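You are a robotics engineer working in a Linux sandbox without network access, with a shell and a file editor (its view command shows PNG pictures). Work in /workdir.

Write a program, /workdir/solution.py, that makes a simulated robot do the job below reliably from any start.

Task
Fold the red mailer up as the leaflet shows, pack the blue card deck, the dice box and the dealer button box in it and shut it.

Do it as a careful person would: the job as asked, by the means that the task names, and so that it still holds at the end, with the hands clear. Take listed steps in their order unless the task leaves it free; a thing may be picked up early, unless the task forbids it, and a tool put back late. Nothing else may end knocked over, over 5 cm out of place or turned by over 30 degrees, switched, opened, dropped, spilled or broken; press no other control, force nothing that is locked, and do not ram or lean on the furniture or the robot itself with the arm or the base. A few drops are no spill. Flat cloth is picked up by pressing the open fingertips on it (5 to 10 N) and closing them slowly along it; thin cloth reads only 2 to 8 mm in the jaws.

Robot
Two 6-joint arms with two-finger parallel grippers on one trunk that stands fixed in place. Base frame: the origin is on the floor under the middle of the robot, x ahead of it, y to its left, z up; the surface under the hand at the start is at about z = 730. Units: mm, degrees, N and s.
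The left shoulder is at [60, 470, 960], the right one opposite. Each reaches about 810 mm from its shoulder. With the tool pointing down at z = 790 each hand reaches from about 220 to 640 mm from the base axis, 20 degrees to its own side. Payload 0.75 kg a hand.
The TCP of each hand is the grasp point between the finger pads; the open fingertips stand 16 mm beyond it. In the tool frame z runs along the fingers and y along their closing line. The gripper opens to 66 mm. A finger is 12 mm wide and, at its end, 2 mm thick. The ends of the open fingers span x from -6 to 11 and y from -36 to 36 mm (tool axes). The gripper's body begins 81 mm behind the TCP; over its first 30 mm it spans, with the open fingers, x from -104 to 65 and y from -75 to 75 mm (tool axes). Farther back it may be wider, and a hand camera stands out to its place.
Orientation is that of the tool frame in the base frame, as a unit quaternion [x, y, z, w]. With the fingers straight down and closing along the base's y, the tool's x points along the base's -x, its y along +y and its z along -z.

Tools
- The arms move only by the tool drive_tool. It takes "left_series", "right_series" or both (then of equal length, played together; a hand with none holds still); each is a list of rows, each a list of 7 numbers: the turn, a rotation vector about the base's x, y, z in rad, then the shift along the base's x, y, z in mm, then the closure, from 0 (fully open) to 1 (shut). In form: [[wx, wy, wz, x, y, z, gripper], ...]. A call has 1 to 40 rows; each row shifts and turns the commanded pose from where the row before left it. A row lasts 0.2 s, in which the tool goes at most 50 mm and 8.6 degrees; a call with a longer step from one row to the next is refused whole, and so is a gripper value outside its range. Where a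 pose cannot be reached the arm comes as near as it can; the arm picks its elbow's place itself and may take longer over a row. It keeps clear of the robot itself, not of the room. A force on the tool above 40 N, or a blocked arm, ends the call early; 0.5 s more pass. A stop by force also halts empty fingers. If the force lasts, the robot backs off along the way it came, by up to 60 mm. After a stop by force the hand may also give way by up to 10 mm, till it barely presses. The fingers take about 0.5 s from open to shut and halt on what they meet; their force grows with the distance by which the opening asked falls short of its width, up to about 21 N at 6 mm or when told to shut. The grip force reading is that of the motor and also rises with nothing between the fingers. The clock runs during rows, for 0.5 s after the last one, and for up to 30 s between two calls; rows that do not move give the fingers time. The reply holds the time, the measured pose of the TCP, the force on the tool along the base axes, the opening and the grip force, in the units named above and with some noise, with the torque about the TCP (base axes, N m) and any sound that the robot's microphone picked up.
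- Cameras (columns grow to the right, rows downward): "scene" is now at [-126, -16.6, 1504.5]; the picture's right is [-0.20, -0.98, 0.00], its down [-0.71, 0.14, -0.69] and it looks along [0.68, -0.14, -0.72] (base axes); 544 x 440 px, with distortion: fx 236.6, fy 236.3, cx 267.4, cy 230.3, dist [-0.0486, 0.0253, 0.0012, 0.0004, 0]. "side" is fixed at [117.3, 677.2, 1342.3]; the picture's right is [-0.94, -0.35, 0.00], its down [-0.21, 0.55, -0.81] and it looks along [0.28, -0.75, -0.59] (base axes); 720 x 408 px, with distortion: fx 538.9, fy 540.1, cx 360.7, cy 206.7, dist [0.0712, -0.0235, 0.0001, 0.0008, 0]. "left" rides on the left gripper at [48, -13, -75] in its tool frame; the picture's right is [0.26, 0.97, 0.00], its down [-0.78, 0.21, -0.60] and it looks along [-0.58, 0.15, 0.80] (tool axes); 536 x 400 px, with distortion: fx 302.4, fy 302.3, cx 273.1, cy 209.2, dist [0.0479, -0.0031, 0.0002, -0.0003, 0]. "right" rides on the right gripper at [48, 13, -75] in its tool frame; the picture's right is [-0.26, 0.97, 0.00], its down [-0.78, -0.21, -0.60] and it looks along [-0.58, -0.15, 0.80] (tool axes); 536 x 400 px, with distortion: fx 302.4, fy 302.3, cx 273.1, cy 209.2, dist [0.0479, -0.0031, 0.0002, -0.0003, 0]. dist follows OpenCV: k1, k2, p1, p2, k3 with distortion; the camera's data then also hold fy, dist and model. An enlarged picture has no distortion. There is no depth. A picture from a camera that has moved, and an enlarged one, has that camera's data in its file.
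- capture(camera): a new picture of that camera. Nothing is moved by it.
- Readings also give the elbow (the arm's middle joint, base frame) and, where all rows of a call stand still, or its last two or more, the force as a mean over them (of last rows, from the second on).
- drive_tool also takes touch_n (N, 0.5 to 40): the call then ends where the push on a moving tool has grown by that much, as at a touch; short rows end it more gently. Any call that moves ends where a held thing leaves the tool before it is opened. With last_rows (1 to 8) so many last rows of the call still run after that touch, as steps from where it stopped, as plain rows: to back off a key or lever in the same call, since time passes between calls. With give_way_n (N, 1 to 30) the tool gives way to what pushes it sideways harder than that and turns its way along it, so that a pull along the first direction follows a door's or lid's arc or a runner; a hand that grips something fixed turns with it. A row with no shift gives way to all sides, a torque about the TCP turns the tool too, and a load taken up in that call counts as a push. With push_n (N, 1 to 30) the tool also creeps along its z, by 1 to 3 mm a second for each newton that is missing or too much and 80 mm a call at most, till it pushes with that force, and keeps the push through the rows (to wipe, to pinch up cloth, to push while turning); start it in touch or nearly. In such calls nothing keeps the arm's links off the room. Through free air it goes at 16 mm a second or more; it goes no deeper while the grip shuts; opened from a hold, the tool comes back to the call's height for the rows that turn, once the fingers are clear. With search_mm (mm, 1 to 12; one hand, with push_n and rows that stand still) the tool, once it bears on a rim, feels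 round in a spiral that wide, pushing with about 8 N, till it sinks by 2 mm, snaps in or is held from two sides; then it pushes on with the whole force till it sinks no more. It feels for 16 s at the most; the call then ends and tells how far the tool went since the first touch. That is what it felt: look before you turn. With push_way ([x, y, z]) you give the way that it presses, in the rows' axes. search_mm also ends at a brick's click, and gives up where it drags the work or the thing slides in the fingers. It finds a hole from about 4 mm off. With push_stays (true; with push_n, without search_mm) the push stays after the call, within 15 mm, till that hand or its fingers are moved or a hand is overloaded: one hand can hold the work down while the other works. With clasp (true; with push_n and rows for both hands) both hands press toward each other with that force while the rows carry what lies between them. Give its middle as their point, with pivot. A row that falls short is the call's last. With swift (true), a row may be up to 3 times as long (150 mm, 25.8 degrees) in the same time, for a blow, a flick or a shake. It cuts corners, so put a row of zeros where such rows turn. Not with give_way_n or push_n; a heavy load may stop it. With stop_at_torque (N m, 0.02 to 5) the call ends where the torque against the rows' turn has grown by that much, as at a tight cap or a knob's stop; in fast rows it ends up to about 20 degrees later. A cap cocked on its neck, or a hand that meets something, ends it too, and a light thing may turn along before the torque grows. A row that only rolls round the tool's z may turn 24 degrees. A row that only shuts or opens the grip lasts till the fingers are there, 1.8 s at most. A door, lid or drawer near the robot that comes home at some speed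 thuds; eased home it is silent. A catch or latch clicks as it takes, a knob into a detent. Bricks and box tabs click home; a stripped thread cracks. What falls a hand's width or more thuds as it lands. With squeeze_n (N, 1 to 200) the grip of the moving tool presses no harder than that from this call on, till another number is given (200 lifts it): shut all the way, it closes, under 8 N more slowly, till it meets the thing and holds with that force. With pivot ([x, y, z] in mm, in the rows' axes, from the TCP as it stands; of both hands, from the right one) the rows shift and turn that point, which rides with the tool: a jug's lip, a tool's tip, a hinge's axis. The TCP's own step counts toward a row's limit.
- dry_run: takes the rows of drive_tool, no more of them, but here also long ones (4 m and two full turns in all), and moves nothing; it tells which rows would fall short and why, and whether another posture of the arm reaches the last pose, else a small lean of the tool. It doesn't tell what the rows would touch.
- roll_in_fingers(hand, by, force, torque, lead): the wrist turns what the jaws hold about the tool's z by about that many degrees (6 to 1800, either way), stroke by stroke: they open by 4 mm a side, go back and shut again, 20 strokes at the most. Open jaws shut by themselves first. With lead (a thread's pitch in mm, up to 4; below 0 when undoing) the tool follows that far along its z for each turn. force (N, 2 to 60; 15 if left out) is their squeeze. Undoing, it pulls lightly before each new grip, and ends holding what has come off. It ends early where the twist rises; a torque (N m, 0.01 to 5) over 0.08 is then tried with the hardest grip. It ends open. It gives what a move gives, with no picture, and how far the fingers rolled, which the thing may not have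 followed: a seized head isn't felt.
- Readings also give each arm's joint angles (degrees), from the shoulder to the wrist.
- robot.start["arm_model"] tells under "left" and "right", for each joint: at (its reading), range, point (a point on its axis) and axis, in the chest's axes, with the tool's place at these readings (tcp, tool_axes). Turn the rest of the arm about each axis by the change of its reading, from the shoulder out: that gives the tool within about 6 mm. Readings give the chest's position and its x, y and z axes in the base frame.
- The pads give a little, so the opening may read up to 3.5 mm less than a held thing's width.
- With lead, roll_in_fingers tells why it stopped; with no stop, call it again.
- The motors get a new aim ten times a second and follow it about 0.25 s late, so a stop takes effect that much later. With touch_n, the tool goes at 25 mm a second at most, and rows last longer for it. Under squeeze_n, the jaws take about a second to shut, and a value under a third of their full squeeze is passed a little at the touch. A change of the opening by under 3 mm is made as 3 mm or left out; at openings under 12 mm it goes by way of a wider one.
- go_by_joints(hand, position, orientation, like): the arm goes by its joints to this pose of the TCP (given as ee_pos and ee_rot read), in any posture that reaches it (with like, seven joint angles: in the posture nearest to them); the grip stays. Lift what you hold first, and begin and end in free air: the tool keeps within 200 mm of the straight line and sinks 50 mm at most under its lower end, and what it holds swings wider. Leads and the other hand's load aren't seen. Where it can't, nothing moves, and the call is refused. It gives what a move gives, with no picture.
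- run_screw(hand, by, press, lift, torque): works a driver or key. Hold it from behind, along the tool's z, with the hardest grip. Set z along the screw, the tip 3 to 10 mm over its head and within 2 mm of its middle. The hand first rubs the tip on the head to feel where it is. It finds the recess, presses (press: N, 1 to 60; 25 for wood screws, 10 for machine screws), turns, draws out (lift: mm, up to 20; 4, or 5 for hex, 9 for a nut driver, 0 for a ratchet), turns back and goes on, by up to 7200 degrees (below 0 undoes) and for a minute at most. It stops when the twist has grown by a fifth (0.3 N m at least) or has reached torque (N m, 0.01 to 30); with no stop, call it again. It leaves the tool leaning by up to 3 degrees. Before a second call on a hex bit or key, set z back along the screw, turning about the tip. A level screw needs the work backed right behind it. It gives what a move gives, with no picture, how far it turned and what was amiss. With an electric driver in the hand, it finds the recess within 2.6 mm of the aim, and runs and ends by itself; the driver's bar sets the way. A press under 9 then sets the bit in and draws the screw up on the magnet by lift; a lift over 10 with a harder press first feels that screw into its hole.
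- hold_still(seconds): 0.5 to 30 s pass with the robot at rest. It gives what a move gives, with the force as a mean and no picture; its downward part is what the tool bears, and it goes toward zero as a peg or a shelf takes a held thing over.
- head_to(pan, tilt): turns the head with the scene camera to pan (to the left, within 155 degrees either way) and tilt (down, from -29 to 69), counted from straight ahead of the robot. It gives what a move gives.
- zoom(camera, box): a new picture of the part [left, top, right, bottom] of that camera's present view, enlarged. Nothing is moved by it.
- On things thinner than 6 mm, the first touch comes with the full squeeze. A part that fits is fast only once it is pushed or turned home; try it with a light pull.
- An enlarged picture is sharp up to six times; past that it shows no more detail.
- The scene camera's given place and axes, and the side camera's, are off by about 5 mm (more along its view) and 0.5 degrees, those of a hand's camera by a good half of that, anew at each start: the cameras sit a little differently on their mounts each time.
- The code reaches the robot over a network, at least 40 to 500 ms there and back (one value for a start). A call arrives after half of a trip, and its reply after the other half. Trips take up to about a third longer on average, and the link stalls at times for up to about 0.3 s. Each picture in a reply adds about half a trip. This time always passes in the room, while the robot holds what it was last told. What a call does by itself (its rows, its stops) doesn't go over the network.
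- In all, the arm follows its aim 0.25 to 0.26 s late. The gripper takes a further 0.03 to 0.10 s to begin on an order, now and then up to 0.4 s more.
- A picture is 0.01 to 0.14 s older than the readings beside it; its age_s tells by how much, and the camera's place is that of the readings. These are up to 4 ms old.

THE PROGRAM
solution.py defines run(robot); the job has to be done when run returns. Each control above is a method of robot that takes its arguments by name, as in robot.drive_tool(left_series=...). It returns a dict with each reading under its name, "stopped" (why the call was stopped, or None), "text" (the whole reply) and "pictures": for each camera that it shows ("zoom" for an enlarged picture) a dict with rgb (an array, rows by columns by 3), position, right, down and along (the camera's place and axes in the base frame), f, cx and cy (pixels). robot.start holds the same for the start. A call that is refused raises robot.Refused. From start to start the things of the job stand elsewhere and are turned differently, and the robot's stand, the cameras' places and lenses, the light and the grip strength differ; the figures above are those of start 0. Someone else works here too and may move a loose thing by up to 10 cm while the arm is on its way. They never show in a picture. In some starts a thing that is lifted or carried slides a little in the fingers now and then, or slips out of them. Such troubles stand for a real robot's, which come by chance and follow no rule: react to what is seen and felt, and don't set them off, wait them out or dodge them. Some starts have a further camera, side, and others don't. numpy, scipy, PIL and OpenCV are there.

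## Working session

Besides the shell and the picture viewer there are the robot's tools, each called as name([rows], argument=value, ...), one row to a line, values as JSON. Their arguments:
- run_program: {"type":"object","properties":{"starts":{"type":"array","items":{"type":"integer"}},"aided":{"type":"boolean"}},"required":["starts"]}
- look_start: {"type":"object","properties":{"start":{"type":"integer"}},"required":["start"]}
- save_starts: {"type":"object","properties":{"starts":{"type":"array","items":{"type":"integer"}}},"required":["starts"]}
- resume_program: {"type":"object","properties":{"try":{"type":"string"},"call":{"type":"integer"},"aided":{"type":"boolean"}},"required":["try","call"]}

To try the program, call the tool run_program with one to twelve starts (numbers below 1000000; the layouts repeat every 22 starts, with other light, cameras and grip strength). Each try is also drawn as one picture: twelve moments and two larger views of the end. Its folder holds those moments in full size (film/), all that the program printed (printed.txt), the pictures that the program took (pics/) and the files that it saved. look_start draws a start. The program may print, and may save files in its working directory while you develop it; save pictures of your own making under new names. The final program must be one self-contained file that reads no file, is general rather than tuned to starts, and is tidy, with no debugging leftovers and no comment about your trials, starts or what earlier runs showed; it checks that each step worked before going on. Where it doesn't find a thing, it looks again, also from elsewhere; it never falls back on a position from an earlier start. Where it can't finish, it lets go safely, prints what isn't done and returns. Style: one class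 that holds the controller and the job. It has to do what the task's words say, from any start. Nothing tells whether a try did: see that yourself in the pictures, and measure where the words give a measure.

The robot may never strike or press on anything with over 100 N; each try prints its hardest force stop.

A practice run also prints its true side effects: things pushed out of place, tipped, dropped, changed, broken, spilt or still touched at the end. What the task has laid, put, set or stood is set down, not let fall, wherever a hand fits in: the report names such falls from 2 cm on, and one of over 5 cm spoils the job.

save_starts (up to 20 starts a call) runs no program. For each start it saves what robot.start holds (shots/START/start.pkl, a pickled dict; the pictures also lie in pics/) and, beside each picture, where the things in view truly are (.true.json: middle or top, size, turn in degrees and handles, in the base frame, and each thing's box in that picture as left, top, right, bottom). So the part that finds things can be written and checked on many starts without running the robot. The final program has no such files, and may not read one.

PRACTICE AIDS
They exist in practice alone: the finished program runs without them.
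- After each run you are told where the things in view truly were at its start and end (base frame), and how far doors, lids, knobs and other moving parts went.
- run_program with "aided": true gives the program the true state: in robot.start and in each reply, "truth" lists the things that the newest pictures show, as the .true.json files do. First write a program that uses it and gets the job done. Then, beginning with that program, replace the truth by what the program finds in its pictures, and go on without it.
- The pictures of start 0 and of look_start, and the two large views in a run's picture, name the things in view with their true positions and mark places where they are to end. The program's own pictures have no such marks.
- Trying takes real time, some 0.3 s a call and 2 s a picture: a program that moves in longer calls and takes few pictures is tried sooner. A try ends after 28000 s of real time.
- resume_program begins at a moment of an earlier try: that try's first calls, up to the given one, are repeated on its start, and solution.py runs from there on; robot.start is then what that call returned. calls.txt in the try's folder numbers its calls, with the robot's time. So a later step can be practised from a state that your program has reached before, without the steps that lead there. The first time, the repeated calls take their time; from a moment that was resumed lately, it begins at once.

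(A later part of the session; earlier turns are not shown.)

View /tmp/a.png

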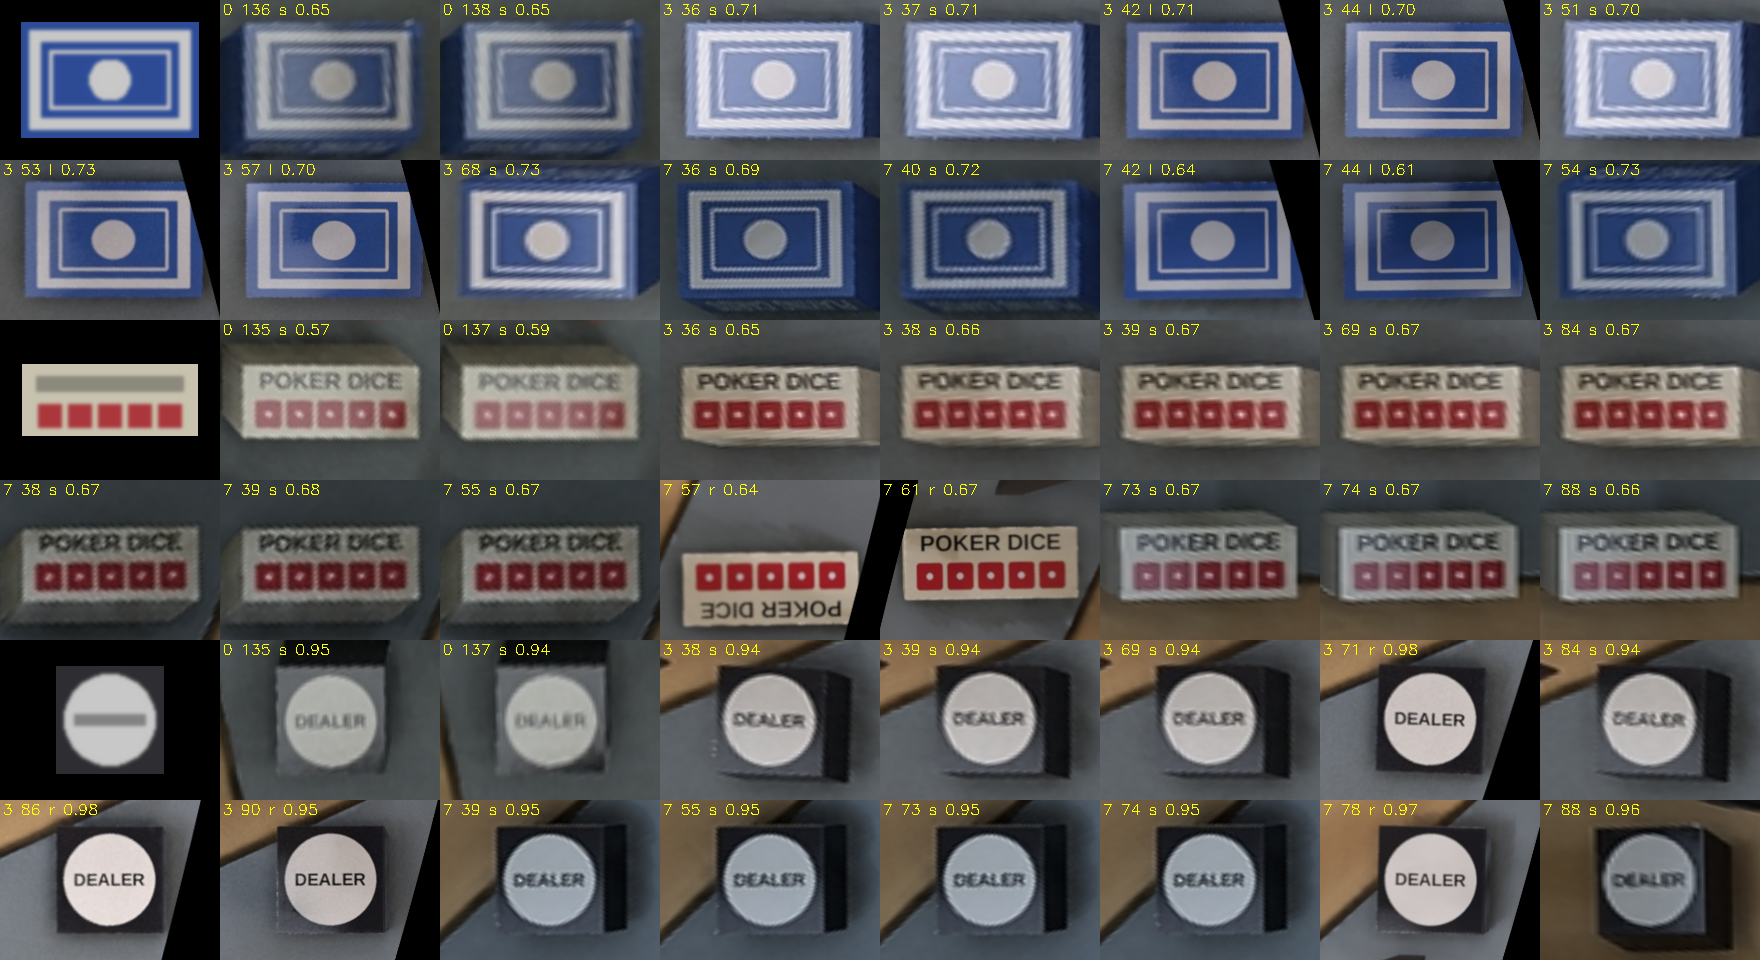

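```bash
cd /workdir; ls; wc -l src/*.py
```

```text
ba.py
core.py
dev.py
kin.py
mk.py
mock.py
mont.py
off.py
old
pics
runs
shots
solution.py
src
start0
vis0.py
  431 src/a_head.py
  147 src/b_motion.py
  186 src/c_see.py
  115 src/d_job.py
   81 src/dev_tail.py
   21 src/z_end.py
  981 total
```

```bash
cd /workdir; cat src/a_head.py
```

```text
"""Folds the red mailer, packs the three things into it and shuts it.

Lengths are in mm, forces in N. The mailer's own axes have their origin under the middle of its floor:
u runs toward the lid, v to the left and w up. A waypoint is (position, orientation, closure, force).
"""
import cv2
import numpy as np
from scipy.ndimage import map_coordinates
from scipy.optimize import least_squares
from scipy.spatial.transform import Rotation

SIDE = {'left': 1, 'right': -1}
OTHER = {'left': 'right', 'right': 'left'}
TABLE = 730.0
UP = np.array([0.0, 0.0, 1.0])

# The arm: link lengths, and per joint its friction band, its sag under weight and its give under a push.
UPPER, UPPER_BEND, FORE, HAND = np.hypot(300, 60), np.arctan2(60, 300), 300.0, 199.75
PLAY = np.radians([0.29, 0.63, 0.38, 0.12, 0.12, 0.27])
SAG = np.radians([0, 0.21, 0.15, 1.1, 0.3, 0])
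GIVE = 1 / np.array([100.0, 265, 300, 100, 80, 20])
OPENING, TIP = 66.0, 16.0
PLATE_EDGE = [(183, -900, 810), (183, 900, 810), (0, 900, 810), (0, -900, 810)]


def unit(v):
    v = np.asarray(v, float)
    return v / np.linalg.norm(v)


def turn(vector):
    return cv2.Rodrigues(np.asarray(vector, float))[0]


def turn_of(matrix):
    return Rotation.from_matrix(matrix).as_rotvec()


def rot_x(a):
    c, s = np.cos(a), np.sin(a)
    return np.array([[1, 0, 0], [0, c, -s], [0, s, c]])


def rot_y(a):
    c, s = np.cos(a), np.sin(a)
    return np.array([[c, 0, s], [0, 1, 0], [-s, 0, c]])


def rot_z(a):
    c, s = np.cos(a), np.sin(a)
    return np.array([[c, -s, 0], [s, c, 0], [0, 0, 1]])


def frame(z, y):
    """The tool's orientation with its fingers along z, closing as nearly along y as may be."""
    z = unit(z)
    y = unit(np.asarray(y, float) - z * np.dot(y, z))
    return np.column_stack([np.cross(y, z), y, z])


def lean(tilt, toward):
    """The direction that leans from straight down by `tilt` degrees toward the bearing `toward`."""
    t, a = np.radians([tilt, toward])
    return np.array([np.sin(t) * np.cos(a), np.sin(t) * np.sin(a), -np.cos(t)])


def wrap(angle, period=360):
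    return (angle + period / 2) % period - period / 2


def chain(hand, q):
    """The TCP, the tool's orientation, and a point on and the direction of each joint's axis."""
    s = -SIDE[hand]
    shoulder_turn = rot_z(s * q[0])
    fore_turn = shoulder_turn @ rot_y(q[1] + q[2])
    wrist_turn = fore_turn @ rot_z(s * q[3])
    R = wrist_turn @ rot_y(q[4]) @ rot_z(s * q[5])
    shoulder = np.array([60.0, -470.0 * s, 960.0])
    elbow = shoulder + (shoulder_turn @ rot_y(q[1] + UPPER_BEND))[:, 2] * UPPER
    wrist = elbow + fore_turn[:, 2] * FORE
    axes = [s * UP, shoulder_turn[:, 1], shoulder_turn[:, 1], s * fore_turn[:, 2], wrist_turn[:, 1], s * R[:, 2]]
    return wrist + R[:, 2] * HAND, R, np.array([shoulder, shoulder, elbow, wrist, wrist, wrist]), np.array(axes)


def forward(hand, q):
    return chain(hand, q)[:2]


def inverse(hand, p, R):
    s = -SIDE[hand]
    w = p - R[:, 2] * HAND - [60.0, -470.0 * s, 960.0]
    heading, out = np.arctan2(w[1], w[0]), np.hypot(w[0], w[1])
    bend = np.arccos(np.clip((w @ w - UPPER ** 2 - FORE ** 2) / (2 * UPPER * FORE), -1, 1))
    slant = np.arctan2(out, w[2]) - np.arctan2(FORE * np.sin(bend), UPPER + FORE * np.cos(bend))
    M = (rot_z(heading) @ rot_y(slant + bend)).T @ R
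    return np.array([s * heading, slant - UPPER_BEND, bend + UPPER_BEND, s * np.arctan2(M[1, 2], M[0, 2]),
                     np.arccos(np.clip(M[2, 2], -1, 1)), s * np.arctan2(M[2, 1], -M[2, 0])])


def weight_torque(hand, q):
    """The torque (N m) of the arm's own weight at each joint."""
    p, R, at, axes = chain(hand, q)
    torque = np.zeros(6)
    for centre, mass, n in (((at[1] + at[2]) / 2, 0.9, 2), ((at[2] + at[3]) / 2, 0.7, 3),
                            (p + R @ [-15, 0, -110], 0.7, 6)):
        arm = centre - at[:n]
        torque[:n] += (axes[:n, 0] * arm[:, 1] - axes[:n, 1] * arm[:, 0]) * mass * 9.81e-3
    return torque


def bent(hand, q, errors):
    """The tool's true pose at the joint readings q. Errors: six offsets, six flexes, the shoulder's shift."""
    p, R = forward(hand, q + errors[:6] - errors[6:12] * weight_torque(hand, q))
    return p + errors[12:15], R


def blank_panels():
    """name: (parent, point on the crease, crease axis, outline), all in the flat blank's axes."""
    def both(half):
        return half + [(u, -v) for u, v in half[::-1]]
    panels = {
        'floor': (None, (0, 0), (0, 1), both([(-59, 98), (59, 98)])),
        'front': ('floor', (-59, 0), (0, 1), both([(-115, 0), (-118, 8), (-126.4, 12.5), (-126.4, 95), (-59, 95)])),
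        'back': ('floor', (59, 0), (0, -1), both([(59, 95), (127, 95)])),
        'lid': ('back', (127, 0), (0, -1), both([(127, 87), (241.5, 87)])),
        'tuck': ('lid', (241.5, 0), (0, -1), both([(241.5, 82), (283, 82.2), (292.7, 79.3), (300, 72), (303, 62.5)]))}
    ear = [(61.5, 95), (62.5, 146), (67, 150.6), (108.7, 150.6), (122.8, 126), (124, 95)]
    wing = [(128.5, 87), (131.6, 98), (137.4, 110), (146.5, 122), (161.4, 135), (178, 145.8), (213.3, 145.8), (234.6, 87)]
    for hand, s in SIDE.items():
        for name, parent, crease, outline in (
                ('front ear', 'front', 95, [(-u, v) for u, v in ear]),
                ('back ear', 'back', 95, ear),
                ('wing', 'lid', 87, wing),
                ('outer', 'floor', 98.3, [(-60, 98), (-60, 166.3), (60, 166.3), (60, 98)]),
                ('top', hand + ' outer', 166.3, [(-56, 166.3), (-56, 173.1), (56, 173.1), (56, 166.3)]),
                ('inner', hand + ' top', 173.1, [(-56, 173.1), (-53, 240), (53, 240), (56, 173.1)])):
            panels[hand + ' ' + name] = (parent, (0, s * crease), (s, 0), [(u, s * v) for u, v in outline])
    return panels


PANELS = blank_panels()
CREASES = list(PANELS)[1:]
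CARD = 3.0


def fold(angles):
    """Each panel's turn and shift in the mailer's axes, for crease angles in degrees."""
    placed = {}
    for name, (parent, point, axis, _) in PANELS.items():
        R0, p0 = placed[parent] if parent else (np.eye(3), UP * CARD / 2)
        R = turn(np.radians(angles.get(name, 0)) * np.array([*axis, 0.0]))
        point = np.array([*point, 0.0])
        placed[name] = R0 @ R, p0 + R0 @ (point - R @ point)
    return placed


def spot(panel, angles, point):
    R, p = fold(angles)[panel]
    return R @ np.asarray(point, float) + p


def outline_samples(pitch=4.0):
    """Short pieces of all outlines: their panel, middle, half length, outward normal and if they show the flutes."""
    pieces = []
    for k, (name, (_, _, _, outline)) in enumerate(PANELS.items()):
        corners = np.array(outline, 'f4')
        sense = np.sign(cv2.contourArea(corners, True))
        for a, b in zip(corners, np.roll(corners, -1, 0)):
            n = int(np.ceil(np.linalg.norm(b - a) / pitch))
            for t in (np.arange(n) + 0.5) / n:
                middle, out = a + (b - a) * t, sense * unit([b[1] - a[1], a[0] - b[0]])
                beyond = tuple(map(float, middle + out))
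                crease = any(cv2.pointPolygonTest(np.array(p[3], 'f4'), beyond, False) > 0 for p in PANELS.values())
                pieces.append((k, [*middle, 0], [*(b - a) / n / 2, 0], [*out, 0], not crease and abs(out[0]) > 0.6))
    return [np.array(column) for column in zip(*pieces)]


def panel_tables():
    """A raster of each panel's area in the flat blank, and which creases carry which panel."""
    areas, carried = np.zeros((len(PANELS), 640, 640), 'u1'), np.zeros((len(PANELS), len(CREASES)))
    for k, name in enumerate(PANELS):
        cv2.fillPoly(areas[k], [np.round(np.array(PANELS[name][3]) + 320).astype('i4')], 1)
        while name != 'floor':
            carried[k, CREASES.index(name)] = 1
            name = PANELS[name][0]
    return areas, carried


EDGE_OF, EDGE_AT, EDGE_HALF, EDGE_OUT, EDGE_FLUTED = outline_samples()
AREAS, CARRIED = panel_tables()


def placed_panels(state):
    """All panels' turns and shifts in the base frame. A state is x, y, heading and the crease angles."""
    M = rot_z(np.radians(state[2]))
    turns, shifts = zip(*fold(dict(zip(CREASES, state[3:]))).values())
    return M @ np.array(turns), np.array(shifts) @ M.T + [state[0], state[1], TABLE]


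def project(view, points):
    d = (np.asarray(points, float) - view['place']) @ view['axes'].T
    return view['centre'] + view['f'] * d[..., :2] / np.maximum(d[..., 2:], 5)


def shifted(view, by):
    """The view with its camera shifted by by[:3] and turned by by[3:]."""
    return dict(view, place=view['place'] + by[:3], axes=view['axes'] @ turn(by[3:]).T)


def true_camera(view, errors):
    """A camera's true place and axes. A hand's errors are those of its arm, then of its camera's mount."""
    place, axes = view['given']
    if view['camera'] == 'scene':
        return place + errors[:3], axes @ turn(errors[3:]).T
    (read_p, read_R), (p, R) = forward(view['camera'], view['joints']), bent(view['camera'], view['joints'], errors)
    return p + R @ (read_R.T @ (place - read_p) + errors[15:18]), axes @ read_R @ turn(errors[18:]).T @ R.T


def overhead(view, middle, size, pitch, angle=0.0):
    """The view redrawn as from straight above: the level plane round `middle` at `pitch` mm a pixel."""
    c, s = np.cos(np.radians(angle)), np.sin(np.radians(angle))
    size = tuple(int(side / pitch) for side in size)
    plan = dict(place=view['place'], axes=np.array([[c, s, 0], [s, -c, 0], [0, 0, -1]]), centre=np.zeros(2),
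                f=(view['place'][2] - middle[2]) / pitch)
    plan['centre'] = (np.array(size) - 1) / 2 - project(plan, middle)
    to_plan, to_view = (np.array([[v['f'], 0, v['centre'][0]], [0, v['f'], v['centre'][1]], [0, 0, 1]]) @ v['axes']
                        for v in (plan, view))
    for key in ('rgb', 'card', 'clear'):
        plan[key] = cv2.warpPerspective(view[key], to_plan @ np.linalg.inv(to_view), size)
    return plan


def on_level(view, pixel, z):
    ray = np.array([*(np.asarray(pixel) - view['centre']) / view['f'], 1]) @ view['axes']
    return view['place'] + ray * (z - view['place'][2]) / ray[2]


def draw_mailer(view, state, fine=2):
    """The card as the view would show it (1 red, 0 not), with its edge pieces and which of them are in sight."""
    turns, shifts = placed_panels(state)
    height, width = view['clear'].shape
    image = np.zeros((height * fine, width * fine), 'u1')

    def pixels(points):
        return np.round((np.clip(project(view, points), -2000, 2000) * fine + (fine - 1) / 2) * 16).astype('i4')

    for R, p, (_, _, _, outline) in zip(turns, shifts, PANELS.values()):
        middle = np.array(outline) @ R[:, :2].T + p
        upper, lower = pixels(middle + R[:, 2] * CARD / 2), pixels(middle - R[:, 2] * CARD / 2)
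        rims = np.stack([upper, np.roll(upper, 1, 0), np.roll(lower, 1, 0), lower], 1)
        for polygon in (upper, lower, *rims):
            cv2.fillPoly(image, [polygon], 255, shift=4)
    slit = int(2 * fine * view['f'] / max(80, (shifts[0] - view['place']) @ view['axes'][2]))
    image = cv2.morphologyEx(image, cv2.MORPH_CLOSE, np.ones((2 * slit + 1, 2 * slit + 1), 'u1'))
    at, half, out = (np.einsum('nij,nj->ni', turns[EDGE_OF], v) for v in (EDGE_AT, EDGE_HALF, EDGE_OUT))
    at += shifts[EDGE_OF]
    ray = at - view['place']
    seen = ray @ view['axes'][2] > 30
    for k, (R, p) in enumerate(zip(turns, shifts)):
        reach = ((p - view['place']) @ R[:, 2]) / (ray @ R[:, 2] + 1e-9)
        hit = np.clip((view['place'] + ray * reach[:, None] - p) @ R[:, :2] + 320.5, 0, 639).astype(int)
        seen &= ~((reach > 0) & ((1 - reach) * np.linalg.norm(ray, axis=1) > 3) & (AREAS[k, hit[:, 1], hit[:, 0]] > 0))
    cut = seen & EDGE_FLUTED & ((ray * out).sum(1) < 0) & (at[:, 2] > TABLE + 6)
    across = turns[EDGE_OF, :, 2] * CARD * 0.4
    corners = np.stack([at + half + across, at - half + across, at - half - across, at + half - across], 1)
    cv2.fillPoly(image, list(pixels(corners[cut])), 80, shift=4)
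    return cv2.resize(image, (width, height), interpolation=cv2.INTER_AREA).astype('f4') / 255, at, half, seen


def blur(image, sigma):
    return cv2.GaussianBlur(image, (0, 0), sigma)


def match_edges(view, state, scale, reach):
    """Slides the drawn edges across the picture: the pieces that were found, where, and their normals."""
    drawn, at, half, seen = draw_mailer(view, state)
    pieces = np.nonzero(seen)[0]
    middle = project(view, at[pieces])
    normal = (project(view, at[pieces] + half[pieces]) - middle)[:, ::-1] * [1, -1]
    normal /= np.linalg.norm(normal, axis=1, keepdims=True) + 1e-9
    n = int(reach / scale * 2)

    def profile(image, count):
        along = middle[:, None] + normal[:, None] * (np.arange(-count, count + 1) * scale / 2)[:, None]
        return map_coordinates(image, [along[..., 1], along[..., 0]], order=1)

    pattern = profile(blur(drawn, 0.8 * scale), 8)
    shown, clear = (np.lib.stride_tricks.sliding_window_view(profile(image, n + 8), 17, axis=1)
                    for image in (blur(view['card'], 0.5 * scale), view['clear']))
    cost = (clear * (shown - pattern[:, None]) ** 2).mean(2) + (1 - clear.mean(2)) * pattern.var(1)[:, None] * 0.8
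    rows = np.arange(len(pieces))
    best = (cost + pattern.var(1)[:, None] * 0.3 * np.linspace(-1, 1, 2 * n + 1) ** 2).argmin(1)
    inner = np.clip(best, 1, 2 * n - 1)
    before, here, after = (cost[rows, inner + k] for k in (-1, 0, 1))
    offset = (inner - n + np.clip((before - after) / (2 * (before - 2 * here + after) + 1e-9), -1, 1)) * scale / 2
    centred = np.abs(np.diff(pattern[:, 4:13], axis=1)).sum(1) > 0.3
    usable = centred & (clear[rows, best].min(1) > 0.9) & (clear[:, n, 8] > 0.5)
    found = usable & (best == inner) & (here < 0.7 * pattern.var(1))
    return pieces[found], (middle + normal * offset[:, None])[found], normal[found], usable.sum()


def edge_misses(view, state, pieces, targets, normals):
    """How far the pieces lie from their matches, and how that changes with the state and with the camera."""
    turns, shifts = placed_panels(state)
    at = np.einsum('nij,nj->ni', turns[EDGE_OF[pieces]], EDGE_AT[pieces]) + shifts[EDGE_OF[pieces]]
    d = (at - view['place']) @ view['axes'].T
    pull = np.c_[normals, -(normals * d[:, :2]).sum(1) / d[:, 2]] * (view['f'] / d[:, 2:]) @ view['axes']
    hinge = np.array([R @ [*p[1], 0] for R, p in zip(turns, PANELS.values())]) + shifts
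    axis = np.array([R @ [*p[2], 0] for R, p in zip(turns, PANELS.values())])
    swing = np.einsum('nki,ni->nk', np.cross(axis[1:], at[:, None] - hinge[1:]), pull) * CARRIED[EDGE_OF[pieces]]
    by_state = np.c_[pull[:, :2], np.radians(np.c_[np.cross(at - shifts[0], pull)[:, 2], swing])]
    by_camera = -np.c_[pull, np.cross(at - view['place'], pull)]
    return ((project(view, at) - targets) * normals).sum(1), by_state, by_camera


def fit_mailer(views, state, spread, passes, expected=None):
    """Fits the state, and each camera's error, to the views; `spread` is how far each value may be expected to stray.

    Gives the state, the cameras' errors, their joint covariance, and the number and share of the edges that fit."""
    n = len(state)
    prior = np.r_[state if expected is None else expected, np.zeros(6 * len(views))]
    stiffness = np.diag(1 / np.concatenate([spread, *(view['spread'] for view in views)]) ** 2)
    x = np.r_[state, prior[n:]]
    for scale, reach in passes:
        matches = [match_edges(shifted(view, x[n + 6 * k:][:6]), x[:n], scale, reach) for k, view in enumerate(views)]
        for width in (reach / 2, reach / 4, reach / 6, reach / 6):
            normal, gradient, good = stiffness.copy(), stiffness @ (x - prior), 0
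            for k, (view, match) in enumerate(zip(views, matches)):
                miss, by_state, by_camera = edge_misses(shifted(view, x[n + 6 * k:][:6]), x[:n], *match[:3])
                slope = np.zeros((len(miss), len(x)))
                slope[:, :n], slope[:, n + 6 * k:n + 6 * k + 6] = by_state, by_camera
                weight = 0.4 / scale ** 2 / (1 + (miss / (1.5 * width)) ** 2) ** 2
                normal += slope.T * weight @ slope
                gradient += slope.T @ (weight * miss)
                good += int((np.abs(miss) < 1.5).sum())
            x = x - np.linalg.solve(normal, gradient)
    return x[:n], x[n:].reshape(-1, 6), np.linalg.inv(normal), good, good / max(1, sum(m[3] for m in matches))


def mismatch(views, state):
    """How much of the views the drawn card gets wrong, in mm² at the mailer."""
    total = 0.0
    for view in views:
        wrong = blur((draw_mailer(view, state, 1)[0] - view['card']) * view['clear'], 1.2) ** 2
        total += wrong.sum() * (np.linalg.norm(view['place'] - [*state[:2], TABLE]) / view['f']) ** 2
    return total


def search_mailer(view, state, headings):
    """The place and heading at which the mailer, folded as in `state`, covers the most card and the least else."""
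    plan = overhead(view, np.array([330.0, 0.0, TABLE]), (1100, 1500), 4)
    evidence = (2 * plan['card'] - 1) * plan['clear']
    best = (-np.inf, state)
    for heading in headings:
        trial = np.r_[330.0, 0.0, heading, state[3:]]
        drawn = draw_mailer(plan, trial, 1)[0]
        x, y, w, h = cv2.boundingRect((drawn > 0).astype('u1'))
        _, score, _, (i, j) = cv2.minMaxLoc(cv2.matchTemplate(evidence, drawn[y:y + h, x:x + w], cv2.TM_CCORR))
        if score > best[0]:
            best = score, trial + np.r_[4 * (i - x), -4 * (j - y), np.zeros(len(state) - 2)]
    return best[1]


def block(x, y, z):
    return np.array([(a, b, c) for a in np.linspace(*x, 3) for b in np.linspace(*y, 3) for c in np.linspace(*z, 3)])


def hand_parts(hand, opening):
    """Convex pieces that hold the gripper, as points in the tool's axes."""
    finger = np.vstack([block((-7, 11), (-1, 3), (TIP, TIP)), block((-27, 27), (-1, 25), (-80, -42))])
    finger[:, 1] += opening / 2
    return [finger, finger * [1, -1, 1], block((-29, 29), (-76, 76), (-102, -76)),
            np.vstack([block((-107, -55), (-24, 24), (-130, -82)), block((-30, 0), (-20, 20), (-150, -100))]),
            np.vstack([block((42, 67), (2, 27), (-97, -70)), block((10, 20), (0, 15), (-110, -95))]) * [1, -SIDE[hand], 1],
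            block((-42, 32), (-36, 36), (-225, -100))]


# The things to pack: length, width, height, and where each goes in the mailer (v, and the height that it rests on).
THINGS = {'blue card deck': (89, 58, 18, 28, 3), 'dice box': (88, 36, 18, -38, 3), 'dealer button box': (54, 54, 17, 28, 21)}


def thing_top(name, pitch):
    """The print on a thing's top, its length along the columns."""
    length, width = THINGS[name][:2]
    v, u = np.mgrid[:width, :length] - np.array([width - 1, length - 1])[:, None, None] / 2
    inset = np.minimum(length / 2 - np.abs(u), width / 2 - np.abs(v))
    white = (200, 200, 200)
    if name == 'blue card deck':
        ground = (45, 75, 150)
        marks = [((inset > 4) & (inset < 10), white), ((np.abs(inset - 15) < 1), white), (np.hypot(u, v) < 10.5, white)]
    elif name == 'dice box':
        ground = (200, 195, 175)
        marks = [((np.abs(v - 8) < 6) & (np.abs(wrap(u, 15)) < 6) & (np.abs(u) < 37), (170, 55, 60)),
                 ((np.abs(v + 8) < 4.5) & (np.abs(u) < 37), (140, 137, 125))]
    else:
        ground = (45, 45, 50)
        marks = [(np.hypot(u, v) < 23, white), ((np.abs(u) < 18) & (np.abs(v) < 3.5), (130, 130, 130))]
    top = np.full((width, length, 3), ground, 'f4')
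    for where, colour in marks:
        top[where] = colour
    return cv2.resize(blur(top, 0.8), (int(length / pitch), int(width / pitch)), interpolation=cv2.INTER_AREA)


def match_thing(view, name, middle, span, pitch, angles):
    """The best match of a thing's top within `span` of `middle` (its top's height): the score, and x, y, bearing."""
    top, best = thing_top(name, pitch), (-1.0, None)
    filled = np.where(view['clear'][..., None] > 0.5, view['rgb'], np.median(view['rgb'], (0, 1))).astype('f4')
    view = dict(view, rgb=blur(filled, max(0.3, 0.4 * pitch * view['f'] / np.linalg.norm(view['place'] - middle))))
    for angle in angles:
        plan = overhead(view, middle, np.array(THINGS[name][:2]) + 2 * span, pitch, angle)
        scores = cv2.matchTemplate(plan['rgb'], top, cv2.TM_CCOEFF_NORMED)
        scores *= cv2.matchTemplate(plan['clear'], np.ones_like(top[..., 0]), cv2.TM_CCORR) > 0.7 * top[..., 0].size
        _, score, _, corner = cv2.minMaxLoc(scores)
        if score > best[0]:
            best = score, np.r_[on_level(plan, corner + (np.array(top.shape[1::-1]) - 1) / 2, middle[2])[:2], angle]
    return best


# Poses of the left hand from which it looks at the flat blank to find its own errors: place, fingers, closing line.
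SURVEY = [((420, 280, 890), (0.34, -0.93, -0.17), (-0.76, -0.37, 0.54)),
          ((400, 130, 890), (-0.66, -0.38, -0.64), (-0.44, 0.89, -0.08)),
          ((280, 30, 905), (0.06, -0.07, -1.0), (-0.17, 0.98, -0.08)),
          ((380, 80, 890), (0.54, 0.45, -0.71), (0.64, -0.77, 0.0)),
          ((440, 100, 925), (0.06, -0.07, -1.0), (0.17, -0.98, 0.08)),
          ((320, 180, 915), (0.0, -0.5, -0.87), (0.77, 0.56, -0.32)),
          ((310, 270, 890), (-0.17, -0.97, -0.17), (-0.56, 0.24, -0.79))]
ARM_SPREAD = np.r_[np.radians([2] * 6), np.radians([0.01, 0.15, 0.15, 0.4, 0.4, 0.4]), 2, 2, 2]
CAMERA_SPREAD = {'hand': np.repeat([2.5, np.radians(0.35)], 3), 'scene': np.repeat([6, np.radians(0.6)], 3)}
FIRST_PASSES = [(6, 48), (4, 28), (2, 12), (1, 6), (1, 4)]
FAR_LIMIT = 606
CROSSWISE = np.array([355.0, -10.0, 89.0])
```

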